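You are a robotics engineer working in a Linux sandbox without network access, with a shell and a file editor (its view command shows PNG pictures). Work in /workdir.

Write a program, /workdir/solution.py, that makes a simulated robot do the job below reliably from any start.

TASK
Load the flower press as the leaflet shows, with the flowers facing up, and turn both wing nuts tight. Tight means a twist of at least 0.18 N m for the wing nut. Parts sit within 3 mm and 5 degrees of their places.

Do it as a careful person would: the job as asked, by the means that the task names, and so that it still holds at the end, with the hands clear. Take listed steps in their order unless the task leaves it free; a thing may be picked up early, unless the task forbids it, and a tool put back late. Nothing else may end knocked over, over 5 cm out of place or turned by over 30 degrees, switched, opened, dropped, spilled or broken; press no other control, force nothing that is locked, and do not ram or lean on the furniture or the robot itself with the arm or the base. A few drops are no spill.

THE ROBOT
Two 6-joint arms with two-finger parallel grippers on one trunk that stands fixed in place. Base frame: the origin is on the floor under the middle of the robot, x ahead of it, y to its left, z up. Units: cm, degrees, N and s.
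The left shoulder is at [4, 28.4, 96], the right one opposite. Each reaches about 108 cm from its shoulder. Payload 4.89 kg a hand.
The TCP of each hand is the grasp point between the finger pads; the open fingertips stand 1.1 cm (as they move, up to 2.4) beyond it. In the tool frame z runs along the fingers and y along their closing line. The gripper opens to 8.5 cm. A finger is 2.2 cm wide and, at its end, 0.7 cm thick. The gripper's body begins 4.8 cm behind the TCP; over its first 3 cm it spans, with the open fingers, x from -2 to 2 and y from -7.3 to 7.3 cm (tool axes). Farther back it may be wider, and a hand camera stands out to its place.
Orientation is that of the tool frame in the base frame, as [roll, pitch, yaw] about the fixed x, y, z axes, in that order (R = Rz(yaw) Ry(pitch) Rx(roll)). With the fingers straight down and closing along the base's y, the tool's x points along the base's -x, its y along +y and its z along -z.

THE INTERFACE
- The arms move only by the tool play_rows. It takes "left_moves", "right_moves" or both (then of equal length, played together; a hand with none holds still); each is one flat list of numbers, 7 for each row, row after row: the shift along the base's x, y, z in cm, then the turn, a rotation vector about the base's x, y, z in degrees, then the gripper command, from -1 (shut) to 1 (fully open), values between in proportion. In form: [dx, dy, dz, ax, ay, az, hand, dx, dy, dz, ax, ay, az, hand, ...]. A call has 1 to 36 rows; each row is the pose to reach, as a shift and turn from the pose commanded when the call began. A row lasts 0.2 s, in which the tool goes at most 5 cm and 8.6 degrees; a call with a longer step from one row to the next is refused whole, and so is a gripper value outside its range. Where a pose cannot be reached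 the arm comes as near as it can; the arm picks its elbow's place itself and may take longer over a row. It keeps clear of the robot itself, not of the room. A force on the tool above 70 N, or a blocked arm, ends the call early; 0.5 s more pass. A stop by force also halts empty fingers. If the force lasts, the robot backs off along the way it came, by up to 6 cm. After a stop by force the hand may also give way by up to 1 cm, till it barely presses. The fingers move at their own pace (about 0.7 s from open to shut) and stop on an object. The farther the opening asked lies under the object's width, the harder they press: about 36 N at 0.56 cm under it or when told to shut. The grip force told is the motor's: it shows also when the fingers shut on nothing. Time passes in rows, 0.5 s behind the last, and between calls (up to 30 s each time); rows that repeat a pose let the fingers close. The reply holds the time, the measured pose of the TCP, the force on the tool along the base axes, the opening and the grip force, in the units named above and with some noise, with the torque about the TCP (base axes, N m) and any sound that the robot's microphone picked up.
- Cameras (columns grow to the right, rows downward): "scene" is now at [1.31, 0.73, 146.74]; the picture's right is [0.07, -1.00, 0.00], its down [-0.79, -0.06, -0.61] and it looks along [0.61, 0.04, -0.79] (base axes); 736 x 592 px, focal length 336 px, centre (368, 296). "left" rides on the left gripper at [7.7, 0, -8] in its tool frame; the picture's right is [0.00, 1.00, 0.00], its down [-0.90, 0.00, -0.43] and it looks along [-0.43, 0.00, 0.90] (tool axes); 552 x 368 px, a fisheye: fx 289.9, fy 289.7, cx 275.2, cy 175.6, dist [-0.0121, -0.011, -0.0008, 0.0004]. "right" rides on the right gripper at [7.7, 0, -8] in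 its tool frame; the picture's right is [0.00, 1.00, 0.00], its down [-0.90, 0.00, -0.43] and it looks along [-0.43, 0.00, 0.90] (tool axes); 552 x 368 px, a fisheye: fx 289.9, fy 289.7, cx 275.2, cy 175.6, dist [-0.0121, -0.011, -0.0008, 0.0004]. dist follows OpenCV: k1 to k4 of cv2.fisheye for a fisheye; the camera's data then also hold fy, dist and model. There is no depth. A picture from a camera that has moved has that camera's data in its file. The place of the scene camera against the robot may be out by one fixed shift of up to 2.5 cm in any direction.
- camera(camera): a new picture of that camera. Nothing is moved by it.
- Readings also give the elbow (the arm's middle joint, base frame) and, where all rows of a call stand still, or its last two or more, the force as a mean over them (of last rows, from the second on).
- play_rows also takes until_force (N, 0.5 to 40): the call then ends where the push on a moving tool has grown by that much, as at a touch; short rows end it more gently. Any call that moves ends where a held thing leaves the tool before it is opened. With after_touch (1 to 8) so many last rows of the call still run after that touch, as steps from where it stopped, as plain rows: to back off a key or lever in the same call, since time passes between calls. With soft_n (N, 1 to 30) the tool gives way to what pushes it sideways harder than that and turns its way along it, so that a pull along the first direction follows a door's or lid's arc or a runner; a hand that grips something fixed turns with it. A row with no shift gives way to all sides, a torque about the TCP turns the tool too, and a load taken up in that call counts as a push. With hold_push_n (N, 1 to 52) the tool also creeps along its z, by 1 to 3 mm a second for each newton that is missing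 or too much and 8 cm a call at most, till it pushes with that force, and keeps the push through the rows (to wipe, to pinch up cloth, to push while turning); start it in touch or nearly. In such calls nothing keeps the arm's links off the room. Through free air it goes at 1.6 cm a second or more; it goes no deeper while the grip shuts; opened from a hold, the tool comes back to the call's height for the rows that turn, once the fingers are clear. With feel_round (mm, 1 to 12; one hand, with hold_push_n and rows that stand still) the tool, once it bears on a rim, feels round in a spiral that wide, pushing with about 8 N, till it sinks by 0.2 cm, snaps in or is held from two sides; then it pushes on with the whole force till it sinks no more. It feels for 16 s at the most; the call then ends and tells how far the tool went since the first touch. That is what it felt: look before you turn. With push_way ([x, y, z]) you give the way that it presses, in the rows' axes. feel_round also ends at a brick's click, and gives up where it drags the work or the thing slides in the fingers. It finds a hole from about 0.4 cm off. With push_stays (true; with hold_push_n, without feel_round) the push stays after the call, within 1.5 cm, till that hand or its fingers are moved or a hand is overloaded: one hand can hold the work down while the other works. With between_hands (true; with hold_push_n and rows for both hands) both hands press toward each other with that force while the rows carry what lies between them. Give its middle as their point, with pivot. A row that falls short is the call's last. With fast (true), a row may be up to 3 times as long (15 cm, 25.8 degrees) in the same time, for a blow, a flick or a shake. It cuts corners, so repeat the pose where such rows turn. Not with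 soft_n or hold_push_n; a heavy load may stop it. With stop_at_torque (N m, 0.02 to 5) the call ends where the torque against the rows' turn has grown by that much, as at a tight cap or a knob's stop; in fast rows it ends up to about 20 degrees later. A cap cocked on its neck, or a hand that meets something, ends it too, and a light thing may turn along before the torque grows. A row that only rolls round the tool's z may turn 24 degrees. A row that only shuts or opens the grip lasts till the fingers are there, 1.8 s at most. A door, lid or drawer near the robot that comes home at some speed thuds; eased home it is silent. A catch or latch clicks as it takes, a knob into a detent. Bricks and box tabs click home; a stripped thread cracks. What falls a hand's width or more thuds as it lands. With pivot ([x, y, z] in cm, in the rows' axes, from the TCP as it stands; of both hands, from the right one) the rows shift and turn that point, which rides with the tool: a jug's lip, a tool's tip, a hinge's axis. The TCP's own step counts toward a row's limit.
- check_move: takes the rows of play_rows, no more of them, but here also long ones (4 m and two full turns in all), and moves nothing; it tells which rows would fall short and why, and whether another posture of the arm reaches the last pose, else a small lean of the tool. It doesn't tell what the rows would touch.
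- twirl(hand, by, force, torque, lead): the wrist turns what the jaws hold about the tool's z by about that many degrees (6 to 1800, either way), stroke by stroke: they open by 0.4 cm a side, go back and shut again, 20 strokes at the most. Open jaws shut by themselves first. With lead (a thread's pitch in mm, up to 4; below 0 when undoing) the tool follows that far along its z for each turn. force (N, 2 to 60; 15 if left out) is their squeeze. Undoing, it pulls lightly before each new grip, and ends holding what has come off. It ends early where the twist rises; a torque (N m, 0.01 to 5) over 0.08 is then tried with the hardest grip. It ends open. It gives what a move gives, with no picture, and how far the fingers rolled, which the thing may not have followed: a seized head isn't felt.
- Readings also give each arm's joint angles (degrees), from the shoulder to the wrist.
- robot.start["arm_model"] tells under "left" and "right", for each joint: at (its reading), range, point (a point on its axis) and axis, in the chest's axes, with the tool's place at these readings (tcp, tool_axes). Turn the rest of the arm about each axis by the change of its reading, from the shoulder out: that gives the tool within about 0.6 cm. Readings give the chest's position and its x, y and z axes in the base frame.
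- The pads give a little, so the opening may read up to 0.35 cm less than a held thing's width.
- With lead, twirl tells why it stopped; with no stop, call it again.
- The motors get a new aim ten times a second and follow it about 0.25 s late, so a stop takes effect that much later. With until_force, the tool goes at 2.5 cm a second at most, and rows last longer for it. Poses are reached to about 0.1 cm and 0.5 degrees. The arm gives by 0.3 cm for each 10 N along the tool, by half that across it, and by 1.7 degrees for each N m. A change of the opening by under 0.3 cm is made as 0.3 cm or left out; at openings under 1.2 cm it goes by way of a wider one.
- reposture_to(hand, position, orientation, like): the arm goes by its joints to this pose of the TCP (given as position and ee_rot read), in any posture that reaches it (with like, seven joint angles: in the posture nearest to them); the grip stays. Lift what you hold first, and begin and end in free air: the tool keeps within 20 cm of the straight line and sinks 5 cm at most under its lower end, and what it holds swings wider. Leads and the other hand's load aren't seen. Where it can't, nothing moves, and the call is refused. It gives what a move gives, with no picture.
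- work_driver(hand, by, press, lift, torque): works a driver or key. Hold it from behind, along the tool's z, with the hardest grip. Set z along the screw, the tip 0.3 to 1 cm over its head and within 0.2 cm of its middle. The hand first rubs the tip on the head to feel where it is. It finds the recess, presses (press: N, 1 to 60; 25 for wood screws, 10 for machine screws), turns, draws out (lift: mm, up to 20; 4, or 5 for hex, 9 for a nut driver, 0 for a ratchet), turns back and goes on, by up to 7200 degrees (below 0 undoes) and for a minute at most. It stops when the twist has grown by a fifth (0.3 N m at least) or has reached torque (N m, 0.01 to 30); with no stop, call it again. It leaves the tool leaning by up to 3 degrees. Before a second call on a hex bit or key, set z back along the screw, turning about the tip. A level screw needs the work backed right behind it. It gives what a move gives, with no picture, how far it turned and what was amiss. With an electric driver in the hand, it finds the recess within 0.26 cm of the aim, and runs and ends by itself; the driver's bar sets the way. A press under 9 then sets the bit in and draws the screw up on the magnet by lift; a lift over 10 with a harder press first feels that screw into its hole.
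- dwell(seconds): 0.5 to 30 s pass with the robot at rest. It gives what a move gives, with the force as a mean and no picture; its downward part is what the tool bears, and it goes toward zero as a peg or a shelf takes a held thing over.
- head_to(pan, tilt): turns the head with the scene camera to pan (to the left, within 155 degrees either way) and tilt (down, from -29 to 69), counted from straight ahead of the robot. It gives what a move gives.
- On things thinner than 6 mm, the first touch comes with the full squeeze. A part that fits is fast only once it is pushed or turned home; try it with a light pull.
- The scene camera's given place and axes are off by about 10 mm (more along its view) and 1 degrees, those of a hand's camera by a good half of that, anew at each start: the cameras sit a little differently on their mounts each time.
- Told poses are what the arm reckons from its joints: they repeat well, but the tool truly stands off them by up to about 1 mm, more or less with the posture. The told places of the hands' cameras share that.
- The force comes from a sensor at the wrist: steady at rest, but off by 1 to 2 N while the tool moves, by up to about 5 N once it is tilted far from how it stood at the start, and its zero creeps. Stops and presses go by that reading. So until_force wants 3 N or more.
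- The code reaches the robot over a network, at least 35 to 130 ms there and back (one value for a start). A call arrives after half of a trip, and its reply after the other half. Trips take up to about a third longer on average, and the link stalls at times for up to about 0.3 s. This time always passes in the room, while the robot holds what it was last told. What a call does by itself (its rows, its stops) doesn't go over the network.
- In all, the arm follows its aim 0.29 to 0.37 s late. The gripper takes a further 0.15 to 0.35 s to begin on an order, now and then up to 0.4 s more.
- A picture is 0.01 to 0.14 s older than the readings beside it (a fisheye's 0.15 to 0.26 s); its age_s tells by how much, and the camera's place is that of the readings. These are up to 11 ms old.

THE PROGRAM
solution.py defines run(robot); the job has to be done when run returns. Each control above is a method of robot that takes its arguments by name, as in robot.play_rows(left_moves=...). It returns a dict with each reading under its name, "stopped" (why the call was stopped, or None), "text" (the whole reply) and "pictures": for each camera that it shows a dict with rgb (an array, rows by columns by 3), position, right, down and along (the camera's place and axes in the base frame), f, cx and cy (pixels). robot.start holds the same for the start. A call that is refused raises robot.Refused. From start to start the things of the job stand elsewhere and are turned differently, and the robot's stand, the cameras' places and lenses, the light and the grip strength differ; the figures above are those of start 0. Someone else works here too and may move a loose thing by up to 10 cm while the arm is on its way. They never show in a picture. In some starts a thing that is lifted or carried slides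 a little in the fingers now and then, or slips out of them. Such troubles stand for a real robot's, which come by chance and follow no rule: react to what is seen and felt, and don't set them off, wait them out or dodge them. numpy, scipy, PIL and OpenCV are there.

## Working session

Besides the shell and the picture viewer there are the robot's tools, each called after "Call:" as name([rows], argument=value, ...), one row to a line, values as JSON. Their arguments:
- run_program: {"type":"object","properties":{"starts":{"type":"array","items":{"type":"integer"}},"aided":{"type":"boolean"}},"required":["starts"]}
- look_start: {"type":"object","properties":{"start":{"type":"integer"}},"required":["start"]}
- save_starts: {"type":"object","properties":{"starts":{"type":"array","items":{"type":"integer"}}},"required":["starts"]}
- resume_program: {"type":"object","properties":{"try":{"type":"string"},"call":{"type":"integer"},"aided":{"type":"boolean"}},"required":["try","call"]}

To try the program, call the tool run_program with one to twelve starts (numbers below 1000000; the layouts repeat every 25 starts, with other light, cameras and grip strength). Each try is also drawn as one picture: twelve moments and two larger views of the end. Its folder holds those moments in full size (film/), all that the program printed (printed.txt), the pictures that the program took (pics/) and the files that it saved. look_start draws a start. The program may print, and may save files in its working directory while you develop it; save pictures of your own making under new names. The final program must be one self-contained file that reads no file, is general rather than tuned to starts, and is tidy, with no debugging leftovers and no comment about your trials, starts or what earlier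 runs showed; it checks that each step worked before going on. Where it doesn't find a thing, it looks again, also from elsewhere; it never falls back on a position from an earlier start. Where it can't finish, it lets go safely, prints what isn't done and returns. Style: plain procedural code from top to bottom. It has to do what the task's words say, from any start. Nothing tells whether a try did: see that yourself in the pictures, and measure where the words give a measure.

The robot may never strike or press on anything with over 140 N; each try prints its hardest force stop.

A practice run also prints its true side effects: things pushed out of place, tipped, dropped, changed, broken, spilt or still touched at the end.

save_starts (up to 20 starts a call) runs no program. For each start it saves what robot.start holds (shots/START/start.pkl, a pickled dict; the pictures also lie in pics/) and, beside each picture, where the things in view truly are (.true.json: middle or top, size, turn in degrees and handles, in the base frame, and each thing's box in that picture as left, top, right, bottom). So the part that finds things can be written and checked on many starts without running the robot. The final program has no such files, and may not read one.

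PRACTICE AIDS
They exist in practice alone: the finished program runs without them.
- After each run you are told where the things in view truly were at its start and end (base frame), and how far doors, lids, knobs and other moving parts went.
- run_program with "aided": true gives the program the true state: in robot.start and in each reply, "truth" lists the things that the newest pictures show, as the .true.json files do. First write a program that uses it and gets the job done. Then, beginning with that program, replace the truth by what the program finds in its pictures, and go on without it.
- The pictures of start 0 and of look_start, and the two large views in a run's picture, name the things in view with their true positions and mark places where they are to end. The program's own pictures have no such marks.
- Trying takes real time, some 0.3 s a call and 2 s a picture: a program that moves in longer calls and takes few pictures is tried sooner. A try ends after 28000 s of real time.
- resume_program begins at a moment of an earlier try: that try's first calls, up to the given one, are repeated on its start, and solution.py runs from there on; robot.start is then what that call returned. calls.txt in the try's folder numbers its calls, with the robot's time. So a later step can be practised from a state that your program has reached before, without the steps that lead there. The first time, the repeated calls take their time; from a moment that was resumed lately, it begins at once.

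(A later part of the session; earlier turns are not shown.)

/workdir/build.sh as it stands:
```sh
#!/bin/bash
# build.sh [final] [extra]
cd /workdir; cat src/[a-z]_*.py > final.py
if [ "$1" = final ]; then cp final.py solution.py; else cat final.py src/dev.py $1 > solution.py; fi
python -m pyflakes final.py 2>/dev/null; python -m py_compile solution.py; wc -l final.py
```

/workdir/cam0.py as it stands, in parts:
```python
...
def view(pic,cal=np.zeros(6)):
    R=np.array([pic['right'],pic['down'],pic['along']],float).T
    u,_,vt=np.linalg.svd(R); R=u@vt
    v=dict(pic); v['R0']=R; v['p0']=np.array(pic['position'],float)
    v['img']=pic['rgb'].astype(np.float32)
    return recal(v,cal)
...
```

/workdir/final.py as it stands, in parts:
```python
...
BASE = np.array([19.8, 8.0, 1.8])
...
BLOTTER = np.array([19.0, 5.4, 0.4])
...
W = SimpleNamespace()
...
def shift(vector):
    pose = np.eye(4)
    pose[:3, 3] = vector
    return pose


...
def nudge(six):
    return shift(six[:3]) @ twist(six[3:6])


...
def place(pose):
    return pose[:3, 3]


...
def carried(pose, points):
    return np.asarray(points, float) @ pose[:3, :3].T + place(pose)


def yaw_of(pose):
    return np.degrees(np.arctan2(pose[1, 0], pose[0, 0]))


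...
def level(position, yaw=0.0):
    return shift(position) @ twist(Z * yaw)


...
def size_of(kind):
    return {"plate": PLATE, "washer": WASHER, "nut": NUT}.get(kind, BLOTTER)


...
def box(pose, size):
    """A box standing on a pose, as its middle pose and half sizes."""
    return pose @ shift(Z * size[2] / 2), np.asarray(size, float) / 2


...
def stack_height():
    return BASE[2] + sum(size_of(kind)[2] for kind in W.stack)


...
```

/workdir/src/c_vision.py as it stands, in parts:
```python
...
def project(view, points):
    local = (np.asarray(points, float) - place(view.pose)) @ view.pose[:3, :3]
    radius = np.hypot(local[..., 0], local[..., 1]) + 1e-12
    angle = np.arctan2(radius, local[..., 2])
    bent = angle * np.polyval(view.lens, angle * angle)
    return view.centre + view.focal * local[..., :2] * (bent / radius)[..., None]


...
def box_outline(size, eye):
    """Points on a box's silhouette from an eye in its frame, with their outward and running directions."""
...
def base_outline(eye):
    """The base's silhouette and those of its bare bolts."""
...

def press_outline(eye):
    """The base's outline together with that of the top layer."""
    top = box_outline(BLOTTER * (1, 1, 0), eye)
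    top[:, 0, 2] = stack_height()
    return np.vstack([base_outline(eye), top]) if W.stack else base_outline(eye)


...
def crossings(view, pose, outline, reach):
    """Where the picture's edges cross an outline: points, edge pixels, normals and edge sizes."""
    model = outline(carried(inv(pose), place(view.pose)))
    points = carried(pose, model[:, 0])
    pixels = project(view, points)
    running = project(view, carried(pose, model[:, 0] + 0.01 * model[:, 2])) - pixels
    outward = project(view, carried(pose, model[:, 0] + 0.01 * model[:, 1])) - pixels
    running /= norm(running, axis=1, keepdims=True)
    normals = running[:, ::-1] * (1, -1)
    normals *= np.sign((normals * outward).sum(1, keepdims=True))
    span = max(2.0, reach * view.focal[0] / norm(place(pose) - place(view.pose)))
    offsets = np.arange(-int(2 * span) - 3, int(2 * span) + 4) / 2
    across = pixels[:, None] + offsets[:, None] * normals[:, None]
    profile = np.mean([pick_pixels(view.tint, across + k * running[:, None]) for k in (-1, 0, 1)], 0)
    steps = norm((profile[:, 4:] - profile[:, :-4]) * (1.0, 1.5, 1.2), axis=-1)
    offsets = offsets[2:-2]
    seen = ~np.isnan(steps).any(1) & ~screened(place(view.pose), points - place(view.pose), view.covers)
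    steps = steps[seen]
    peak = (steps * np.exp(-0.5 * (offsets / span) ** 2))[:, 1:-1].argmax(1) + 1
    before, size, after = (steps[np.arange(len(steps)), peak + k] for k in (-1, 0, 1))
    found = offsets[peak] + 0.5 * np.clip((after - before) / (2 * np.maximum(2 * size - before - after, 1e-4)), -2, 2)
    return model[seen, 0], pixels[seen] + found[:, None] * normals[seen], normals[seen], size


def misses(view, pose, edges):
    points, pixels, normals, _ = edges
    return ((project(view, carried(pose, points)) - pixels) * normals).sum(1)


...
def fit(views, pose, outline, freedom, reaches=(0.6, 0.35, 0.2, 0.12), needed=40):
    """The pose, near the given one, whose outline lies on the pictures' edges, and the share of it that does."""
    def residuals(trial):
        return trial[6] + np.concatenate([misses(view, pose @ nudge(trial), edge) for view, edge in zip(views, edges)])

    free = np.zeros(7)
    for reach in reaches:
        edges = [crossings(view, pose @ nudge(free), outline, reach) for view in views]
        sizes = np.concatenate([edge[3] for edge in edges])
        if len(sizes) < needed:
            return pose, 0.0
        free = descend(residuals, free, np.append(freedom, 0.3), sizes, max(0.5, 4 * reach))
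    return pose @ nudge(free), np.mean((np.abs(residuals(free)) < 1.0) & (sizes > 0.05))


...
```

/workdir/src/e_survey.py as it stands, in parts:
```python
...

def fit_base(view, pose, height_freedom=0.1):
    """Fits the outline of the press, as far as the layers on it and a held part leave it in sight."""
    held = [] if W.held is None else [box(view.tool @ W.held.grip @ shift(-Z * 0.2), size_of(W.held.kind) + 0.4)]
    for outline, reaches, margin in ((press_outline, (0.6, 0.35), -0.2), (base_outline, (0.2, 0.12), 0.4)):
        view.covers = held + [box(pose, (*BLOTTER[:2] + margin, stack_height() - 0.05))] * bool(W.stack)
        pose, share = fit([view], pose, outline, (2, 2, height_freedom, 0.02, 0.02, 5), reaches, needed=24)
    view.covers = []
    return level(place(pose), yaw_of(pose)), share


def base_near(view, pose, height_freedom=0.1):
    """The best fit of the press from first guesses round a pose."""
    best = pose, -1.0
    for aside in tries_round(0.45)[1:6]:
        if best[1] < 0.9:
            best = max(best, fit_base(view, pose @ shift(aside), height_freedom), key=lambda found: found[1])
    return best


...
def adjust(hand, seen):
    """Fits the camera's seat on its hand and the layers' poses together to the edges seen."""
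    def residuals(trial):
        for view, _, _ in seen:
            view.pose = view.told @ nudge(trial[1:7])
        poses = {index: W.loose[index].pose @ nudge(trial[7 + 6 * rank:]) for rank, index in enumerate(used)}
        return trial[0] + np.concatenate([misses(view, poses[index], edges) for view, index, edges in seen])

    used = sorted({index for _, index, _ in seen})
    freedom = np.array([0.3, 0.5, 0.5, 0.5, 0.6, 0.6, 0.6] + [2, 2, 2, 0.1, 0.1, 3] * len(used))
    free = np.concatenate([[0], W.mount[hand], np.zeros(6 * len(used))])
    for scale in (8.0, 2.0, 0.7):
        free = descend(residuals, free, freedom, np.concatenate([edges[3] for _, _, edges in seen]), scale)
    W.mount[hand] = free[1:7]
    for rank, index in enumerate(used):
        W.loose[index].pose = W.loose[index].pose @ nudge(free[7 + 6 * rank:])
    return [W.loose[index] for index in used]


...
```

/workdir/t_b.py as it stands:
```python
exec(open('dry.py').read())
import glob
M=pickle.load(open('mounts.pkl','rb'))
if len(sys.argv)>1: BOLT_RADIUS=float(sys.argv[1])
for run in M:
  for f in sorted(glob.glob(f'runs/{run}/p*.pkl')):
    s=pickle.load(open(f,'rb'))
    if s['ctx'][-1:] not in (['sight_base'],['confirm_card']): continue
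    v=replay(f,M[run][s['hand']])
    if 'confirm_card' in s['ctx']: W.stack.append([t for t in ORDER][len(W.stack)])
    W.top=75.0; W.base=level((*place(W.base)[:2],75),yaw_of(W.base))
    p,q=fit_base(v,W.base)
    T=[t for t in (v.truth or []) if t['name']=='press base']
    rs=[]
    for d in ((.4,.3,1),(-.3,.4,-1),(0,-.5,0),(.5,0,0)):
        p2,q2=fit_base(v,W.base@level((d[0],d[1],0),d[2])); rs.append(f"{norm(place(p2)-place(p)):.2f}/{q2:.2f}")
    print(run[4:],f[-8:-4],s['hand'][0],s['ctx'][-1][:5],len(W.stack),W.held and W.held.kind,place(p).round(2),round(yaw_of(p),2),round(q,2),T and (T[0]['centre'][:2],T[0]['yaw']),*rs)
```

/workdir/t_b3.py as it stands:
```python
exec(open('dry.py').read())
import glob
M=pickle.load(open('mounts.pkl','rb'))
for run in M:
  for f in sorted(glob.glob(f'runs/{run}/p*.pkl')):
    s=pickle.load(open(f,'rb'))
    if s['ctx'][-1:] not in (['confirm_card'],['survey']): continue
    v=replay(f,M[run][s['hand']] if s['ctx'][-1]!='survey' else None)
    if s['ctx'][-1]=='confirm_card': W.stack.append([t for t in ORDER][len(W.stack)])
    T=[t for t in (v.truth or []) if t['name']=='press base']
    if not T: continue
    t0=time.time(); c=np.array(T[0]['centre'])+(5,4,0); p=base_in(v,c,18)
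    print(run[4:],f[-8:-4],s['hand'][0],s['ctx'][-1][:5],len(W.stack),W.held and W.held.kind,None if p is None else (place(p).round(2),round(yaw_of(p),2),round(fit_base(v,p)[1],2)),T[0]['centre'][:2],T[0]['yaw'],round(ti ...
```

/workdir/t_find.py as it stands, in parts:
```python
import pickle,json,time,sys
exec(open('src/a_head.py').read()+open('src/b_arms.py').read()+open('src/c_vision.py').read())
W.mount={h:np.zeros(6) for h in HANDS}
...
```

```bash
cd /workdir; python - <<'E'
s=open('src/c_vision.py').read()
s=s.replace('''def press_outline(eye):
    """The base's outline together with that of the top layer."""
    top = box_outline(BLOTTER * (1, 1, 0), eye)
    top[:, 0, 2] = stack_height()
    return np.vstack([base_outline(eye), top]) if W.stack else base_outline(eye)
''','''def top_outline(eye):
    """The upper edges of the stack, or of the bare base."""
    rows = box_outline((BLOTTER if W.stack else BASE) * (1, 1, 0), eye)
    rows[:, 0, 2] = stack_height()
    return rows


def press_outline(eye):
    return np.vstack([base_outline(eye), top_outline(eye)])
''')
s=s.replace('''    """Where the picture's edges cross an outline: points, edge pixels, normals and edge sizes."""''','''    """Where the picture's edges cross an outline, and how strong they are."""''')
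s=s.replace('''    return model[seen, 0], pixels[seen] + found[:, None] * normals[seen], normals[seen], size
''','''    return SimpleNamespace(points=model[seen, 0], endwise=np.abs(model[seen, 1, 0]) > 0.7, normals=normals[seen],
                           pixels=pixels[seen] + found[:, None] * normals[seen], sizes=size)
''')
s=s.replace('''    points, pixels, normals, _ = edges
    return ((project(view, carried(pose, points)) - pixels) * normals).sum(1)
''','''    return ((project(view, carried(pose, edges.points)) - edges.pixels) * edges.normals).sum(1)
''')
s=s.replace('''    """The pose, near the given one, whose outline lies on the pictures' edges, and the share of it that does."""''','''    """The pose, near the given one, whose outline lies on the pictures' edges, and the share of it that does.

    The share is that of the ends or of the sides, whichever is the lower.
    """''')
s=s.replace("np.concatenate([edge[3] for edge in edges])","np.concatenate([edge.sizes for edge in edges])")
s=s.replace('''    return pose @ nudge(free), np.mean((np.abs(residuals(free)) < 1.0) & (sizes > 0.05))
''','''    met = (np.abs(residuals(free)) < 1.3) & (sizes > 0.05)
    endwise = np.concatenate([edge.endwise for edge in edges])
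    return pose @ nudge(free), min(met[group].mean() for group in (endwise, ~endwise) if group.sum() >= 8)
''')
open('src/c_vision.py','w').write(s)
s=open('src/e_survey.py').read()
s=s.replace("edges[3] for _, _, edges in seen","edges.sizes for _, _, edges in seen")
a=s.index('def fit_base'); b=s.index('def base_near')
s=s[:a]+'''def fit_base(view, pose, height_freedom=0.1):
    """Fits the outline of the press, as far as the layers on it and a held part leave it in sight."""
    held = [] if W.held is None else [box(view.tool @ W.held.grip @ shift(-Z * 0.2), size_of(W.held.kind) + 0.4)]
    freedom = (2, 2, height_freedom, 0.02, 0.02, 5)
    for outline, reaches, margin in ((press_outline, (0.6, 0.35), -0.2), (base_outline, (0.2, 0.12), 0.4)):
        view.covers = held + [box(pose, (*BLOTTER[:2] + margin, stack_height() - 0.05))] * bool(W.stack)
        pose, share = fit([view], pose, outline, freedom, reaches, needed=24)
    view.covers = held
    if W.stack:
        share = min(share, fit([view], pose, top_outline, freedom, (0.25, 0.12), needed=24)[1])
    view.covers = []
    return level(place(pose), yaw_of(pose)), share


'''+s[b:]
s=s.replace('''    top = box''','''    top = box''')
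open('src/e_survey.py','w').write(s)
s=open('src/c_vision.py').read()
s=s.replace('''    """The upper edges of the stack, or of the bare base."""
    rows = box_outline((BLOTTER if W.stack else BASE) * (1, 1, 0), eye)
''','''    """The upper edges of the top layer."""
    rows = box_outline(BLOTTER * (1, 1, 0), eye)
''').replace('''    return np.vstack([base_outline(eye), top_outline(eye)])''','''    return np.vstack([base_outline(eye)] + [top_outline(eye)] * bool(W.stack))''')
open('src/c_vision.py','w').write(s)
E
./build.sh; python t_b3.py; sed -i 's/((.4,.3,1),(-.3,.4,-1),(0,-.5,0),(.5,0,0))/((.4,.3,1),(-.3,.4,-1),(2,0,0),(-3.5,0,0),(1,0,0),(0,1.3,0))/; s/p2,q2=fit_base/p2,q2=base_near/' t_b.py; python t_b.py | sed 's/(\[.*)//' | cut -c1-150 | awk 'NR<20 || NR>40'
```

```text
1775 final.py
start1 p001 l surve 0 None (array([67.81, 16.78, 75.78]), np.float64(58.98), np.float64(1.0)) [67.7, 16.6] -121.0 0.4
start1 p002 r surve 0 None (array([67.56, 16.4 , 74.36]), np.float64(58.93), np.float64(0.93)) [67.7, 16.6] -121.0 0.4
start1 p025 l confi 1 None (array([67.68, 16.69, 74.91]), np.float64(59.06), np.float64(0.89)) [67.7, 16.6] -121.0 0.5
start1 p030 l confi 2 None (array([67.65, 16.67, 74.95]), np.float64(59.04), np.float64(0.95)) [67.7, 16.6] -121.0 0.4
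start1 p034 r confi 3 None (array([67.67, 16.52, 74.94]), np.float64(58.96), np.float64(0.97)) [67.7, 16.6] -121.0 0.4
start1 p041 l confi 4 None (array([67.63, 16.67, 74.86]), np.float64(59.01), np.float64(0.84)) [67.6, 16.6] -121.0 0.6
start1 p046 l confi 5 None (array([67.63, 16.67, 74.95]), np.float64(59.05), np.float64(0.96)) [67.6, 16.6] -121.0 0.5
start1 p116 l confi 6 None (array([67.7 , 16.73, 74.83]), np.float64(58.91), np.float64(0.9)) [67.6, 16.6] -121.0 0.6
start1 p120 r confi 7 None (array([67.65, 16.55, 74.95]), np.float64(58.86), np.float64(0.94)) [67.6, 16.6] -121.0 0.4
start18 p001 l surve 0 None (array([ 50.57, -38.49,  73.14]), np.float64(90.37), np.float64(0.96)) [49.0, -38.0] -90.0 0.5
start18 p002 r surve 0 None (array([ 48.82, -38.81,  75.26]), np.float64(89.89), np.float64(0.93)) [49.0, -38.0] -90.0 0.5
start18 p022 r confi 1 None (array([ 49.08, -37.95,  74.92]), np.float64(89.59), np.float64(0.92)) [49.0, -38.0] -90.0 0.5
start18 p026 r confi 2 None (array([ 49.08, -37.97,  74.93]), np.float64(89.69), np.float64(0.89)) [49.0, -38.0] -90.0 0.6
start18 p030 r confi 3 None (array([ 49.07, -37.95,  74.87]), np.float64(89.7), np.float64(0.88)) [49.0, -38.0] -90.0 5.1
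start18 p043 r confi 4 None (array([ 49.07, -37.94,  74.89]), np.float64(89.66), np.float64(0.73)) [49.0, -38.0] -90.0 0.6
start18 p047 r confi 5 None (array([ 49.07, -37.89,  74.91]), np.float64(89.77), np.float64(0.95)) [49.0, -37.9] -90.0 0.7
start18 p052 r confi 6 None (array([ 49.08, -37.92,  74.97]), np.float64(89.67), np.float64(0.86)) [49.0, -37.9] -90.0 0.5
start18 p056 r confi 7 None (array([ 49.03, -37.91,  74.95]), np.float64(89.71), np.float64(0.96)) [49.0, -37.9] -90.0 0.5
start1 p020 l sight 0 pink [67.68 16.7  74.92] 59.0 0.95  0.00/0.95 0.00/0.95 2.72/0.20 3.66/0.11 0.04/0.94 0.57/0.23
start1 p021 l sight 0 pink [67.69 16.71 74.9 ] 59.04 0.93  0.00/0.93 0.00/0.93 2.70/0.19 3.64/0.13 0.01/0.94 0.59/0.22
start1 p022 l sight 0 pink [67.7  16.71 74.92] 59.03 0.98  0.00/0.96 0.00/0.95 2.68/0.19 3.66/0.11 0.00/0.99 0.60/0.24
start1 p023 l sight 0 pink [67.67 16.7  74.91] 59.06 0.95  0.00/0.95 0.00/0.95 2.69/0.19 3.67/0.16 0.02/0.95 0.58/0.19
start1 p025 l confi 1 None [67.67 16.69 74.97] 59.06 0.89  0.00/0.91 0.03/0.88 2.15/0.18 3.42/0.33 0.43/0.64 1.33/0.44
start1 p027 l sight 1 plain [67.66 16.68 74.92] 59.11 0.92  0.00/0.89 0.00/0.92 1.57/0.18 3.81/0.19 0.00/0.89 1.35/0.33
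start1 p028 l sight 1 plain [67.66 16.67 74.9 ] 59.16 0.88  0.00/0.90 0.00/0.90 1.59/0.22 3.84/0.19 0.00/0.88 1.35/0.34
start1 p030 l confi 2 None [67.65 16.67 74.97] 59.05 0.95  0.01/0.95 0.00/0.95 1.39/0.22 2.70/0.15 0.01/0.92 1.14/0.42
start1 p032 r sight 2 blue [67.63 16.56 75.01] 59.02 0.93  0.00/0.93 0.00/0.93 2.14/0.19 3.38/0.15 0.01/0.93 1.05/0.26
start1 p034 r confi 3 None [67.66 16.52 75.  ] 58.95 0.97  0.01/0.97 0.05/0.93 2.20/0.26 3.90/0.44 0.04/0.97 1.09/0.44
start1 p036 l sight 3 plain [67.68 16.71 74.98] 59.11 0.95  0.01/0.93 0.00/0.95 1.95/0.22 3.31/0.12 0.00/0.95 1.04/0.26
start1 p037 l sight 3 plain [67.65 16.69 74.94] 59.09 0.88  0.00/0.86 0.00/0.88 2.38/0.24 3.79/0.21 0.00/0.86 1.25/0.19
start1 p039 l sight 3 plain [67.64 16.64 74.94] 59.17 0.86  0.00/0.86 0.00/0.86 2.26/0.26 2.97/0.14 0.00/0.86 0.64/0.22
start1 p041 l confi 4 None [67.63 16.67 74.93] 59.05 0.82  0.00/0.84 0.04/0.87 1.96/0.19 2.96/0.00 0.01/0.84 1.11/0.42
start1 p043 l sight 4 yellow [67.62 16.7  74.96] 59.08 0.89  0.00/0.89 0.00/0.89 1.66/0.25 3.69/0.00 0.00/0.89 1.12/0.24
start1 p044 l sight 4 yellow [67.61 16.63 74.95] 59.01 0.64  0.00/0.64 0.01/0.64 1.95/0.28 3.44/0.00 0.00/0.64 0.60/0.32
start1 p046 l confi 5 None [67.62 16.66 74.99] 59.05 0.96  0.00/0.96 0.00/0.96 1.50/0.21 4.10/0.28 0.06/0.96 1.13/0.32
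start1 p049 l sight 5 plain [67.62 16.68 74.93] 59.07 0.79  0.00/0.79 0.00/0.79 2.36/0.42 4.20/0.10 0.00/0.79 0.62/0.16
start1 p051 l sight 5 plain [67.58 16.68 74.92] 59.05 0.82  0.00/0.85 0.00/0.82 2.39/0.41 3.69/0.10 0.00/0.85 0.51/0.18
start1 p113 l sight 5 plain [67.65 16.72 74.95] 58.94 0.86  0.00/0.88 0.00/0.86 1.96/0.32 3.76/0.08 0.00/0.88 0.60/0.15
start1 p114 l sight 5 plain [67.66 16.7  74.94] 58.92 0.89  0.00/0.89 0.01/0.89 1.79/0.33 2.54/0.18 0.00/0.89 1.07/0.23
start1 p116 l confi 6 None [67.69 16.72 74.88] 58.91 0.9  0.00/0.91 0.06/0.90 1.55/0.12 2.30/0.17 0.02/0.89 1.04/0.25
start1 p118 r sight 6 plate [67.59 16.54 74.98] 58.88 0.9  0.00/0.90 0.00/0.90 2.21/0.31 2.89/0.06 0.01/0.90 0.62/0.11
start1 p120 r confi 7 None [67.65 16.55 75.03] 58.87 0.93  0.01/0.94 0.02/0.97 1.49/0.28 3.41/0.56 0.02/0.95 1.32/0.19
start1 p124 r sight 7 washer [67.62 16.52 74.94] 58.89 0.92  0.01/0.92 0.01/0.92 1.45/0.22 3.86/0.24 0.50/0.62 1.26/0.31
start1 p125 r sight 7 washer [67.6  16.52 74.95] 58.91 0.98  0.01/0.98 0.01/0.94 1.84/0.49 3.00/0.29 0.45/0.58 1.11/0.29
start1 p134 r sight 7 washer [67.63 16.53 74.93] 58.92 0.75  0.02/0.74 0.02/0.74 1.88/0.24 3.42/0.25 0.46/0.67 1.25/0.47
start1 p135 r sight 7 washer [67.67 16.51 74.97] 59.0 0.8  0.01/0.81 0.00/0.81 2.43/0.36 3.98/0.40 0.66/0.60 1.13/0.36
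start18 p020 r sight 0 pink [ 49.05 -37.98  74.9 ] 89.79 0.95  0.00/0.95 0.00/0.95 1.72/0.39 4.23/0.21 0.00/0.95 1.30/0.42
start18 p022 r confi 1 None [ 49.08 -37.95  75.  ] 89.6 0.91  0.04/0.90 0.00/0.91 2.47/0.32 3.77/0.36 0.08/0.89 1.27/0.51
start18 p024 r sight 1 plain [ 49.05 -37.95  74.91] 89.75 0.83  0.01/0.91 0.01/0.92 2.54/0.33 3.80/0.19 0.01/0.81 1.19/0.43
start18 p026 r confi 2 None [ 49.08 -37.92  74.92] 89.69 0.89  0.00/0.91 0.07/0.97 1.96/0.15 3.57/0.00 0.03/0.83 1.20/0.44
start18 p028 r sight 2 blue [ 49.05 -37.96  74.93] 89.71 0.96  0.00/0.96 0.00/0.96 1.71/0.10 2.92/0.04 0.01/0.96 1.15/0.31
start18 p030 r confi 3 None [ 49.07 -37.96  74.95] 89.72 0.83  0.01/0.88 0.01/0.88 2.50/0.19 4.05/0.31 0.10/0.81 1.12/0.24
start18 p040 r sight 3 plain [ 49.05 -37.93  74.92] 89.81 0.93  0.00/0.93 0.00/0.93 1.53/0.11 3.38/0.07 0.00/0.93 1.00/0.20
start18 p041 r sight 3 plain [ 49.02 -37.9   74.91] 89.74 0.89  0.00/0.90 0.00/0.90 1.88/0.11 3.55/0.12 0.00/0.89 1.10/0.12
start18 p043 r confi 4 None [ 49.07 -37.94  74.94] 89.66 0.71  0.22/0.77 0.02/0.91 1.77/0.14 3.24/0.00 0.01/0.73 1.08/0.26
start18 p045 r sight 4 yellow [ 48.99 -37.93  74.94] 89.64 0.93  0.00/0.93 0.00/0.93 2.12/0.07 3.51/0.04 0.00/0.93 0.84/0.04
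start18 p047 r confi 5 None [ 49.07 -37.89  74.97] 89.76 0.95  0.00/0.95 0.01/0.90 1.85/0.14 3.84/0.25 0.00/0.95 1.06/0.19
start18 p049 r sight 5 plain [ 49.03 -37.89  74.9 ] 89.68 0.94  0.00/0.94 0.02/0.96 2.45/0.22 3.92/0.14 0.00/0.94 0.78/0.29
start18 p050 r sight 5 plain [ 49.04 -37.85  74.92] 89.76 0.94  0.00/0.91 0.00/0.91 1.51/0.24 3.99/0.17 0.00/0.94 0.70/0.40
start18 p052 r confi 6 None [ 49.08 -37.88  74.9 ] 89.66 0.85  0.00/0.85 0.03/0.87 2.01/0.06 3.35/0.00 0.00/0.85 0.98/0.24
start18 p054 r sight 6 plate [ 49.01 -37.87  74.97] 89.68 0.75  0.02/0.80 0.00/0.75 1.51/0.10 4.22/0.19 0.00/0.75 0.74/0.29
start18 p056 r confi 7 None [ 49.03 -37.91  74.96] 89.71 0.94  0.01/0.92 0.02/0.95 2.20/0.58 3.67/0.16 0.03/0.95 0.94/0.33
start18 p060 r sight 7 washer [ 49.04 -37.9   74.91] 89.74 0.99  0.00/1.00 0.00/1.00 1.96/0.38 3.87/0.20 0.00/1.00 1.30/0.35
start18 p065 r sight 7 washer [ 49.03 -37.89  74.91] 89.67 0.94  0.00/0.94 0.00/0.96 1.77/0.25 3.51/0.19 0.00/0.96 0.78/0.29
start18 p074 r sight 7 nut [ 49.03 -37.85  74.9 ] 89.67 0.88  0.00/0.88 0.00/0.88 1.68/0.19 3.96/0.19 0.02/0.88 1.32/0.38
start18 p084 r sight 7 nut [ 48.99 -37.72  74.89] 89.66 0.83  0.01/0.90 0.01/0.92 1.95/0.25 4.11/0.22 0.01/0.92 0.79/0.33
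start18 p085 r sight 7 None [ 48.98 -37.67  74.89] 89.38 0.92  0.00/0.92 0.01/0.92 1.51/0.36 3.57/0.33 0.00/0.92 1.24/0.44
start18 p086 r sight 7 None [ 48.97 -37.63  74.91] 87.98 0.9  0.00/0.90 0.00/0.90 2.23/0.35 3.44/0.24 0.00/0.90 1.30/0.36
start18 p087 r sight 7 None [ 49.04 -37.69  74.91] 86.98 0.9  0.00/0.90 0.01/0.90 1.55/0.36 3.09/0.24 0.01/0.90 1.96/0.30
```

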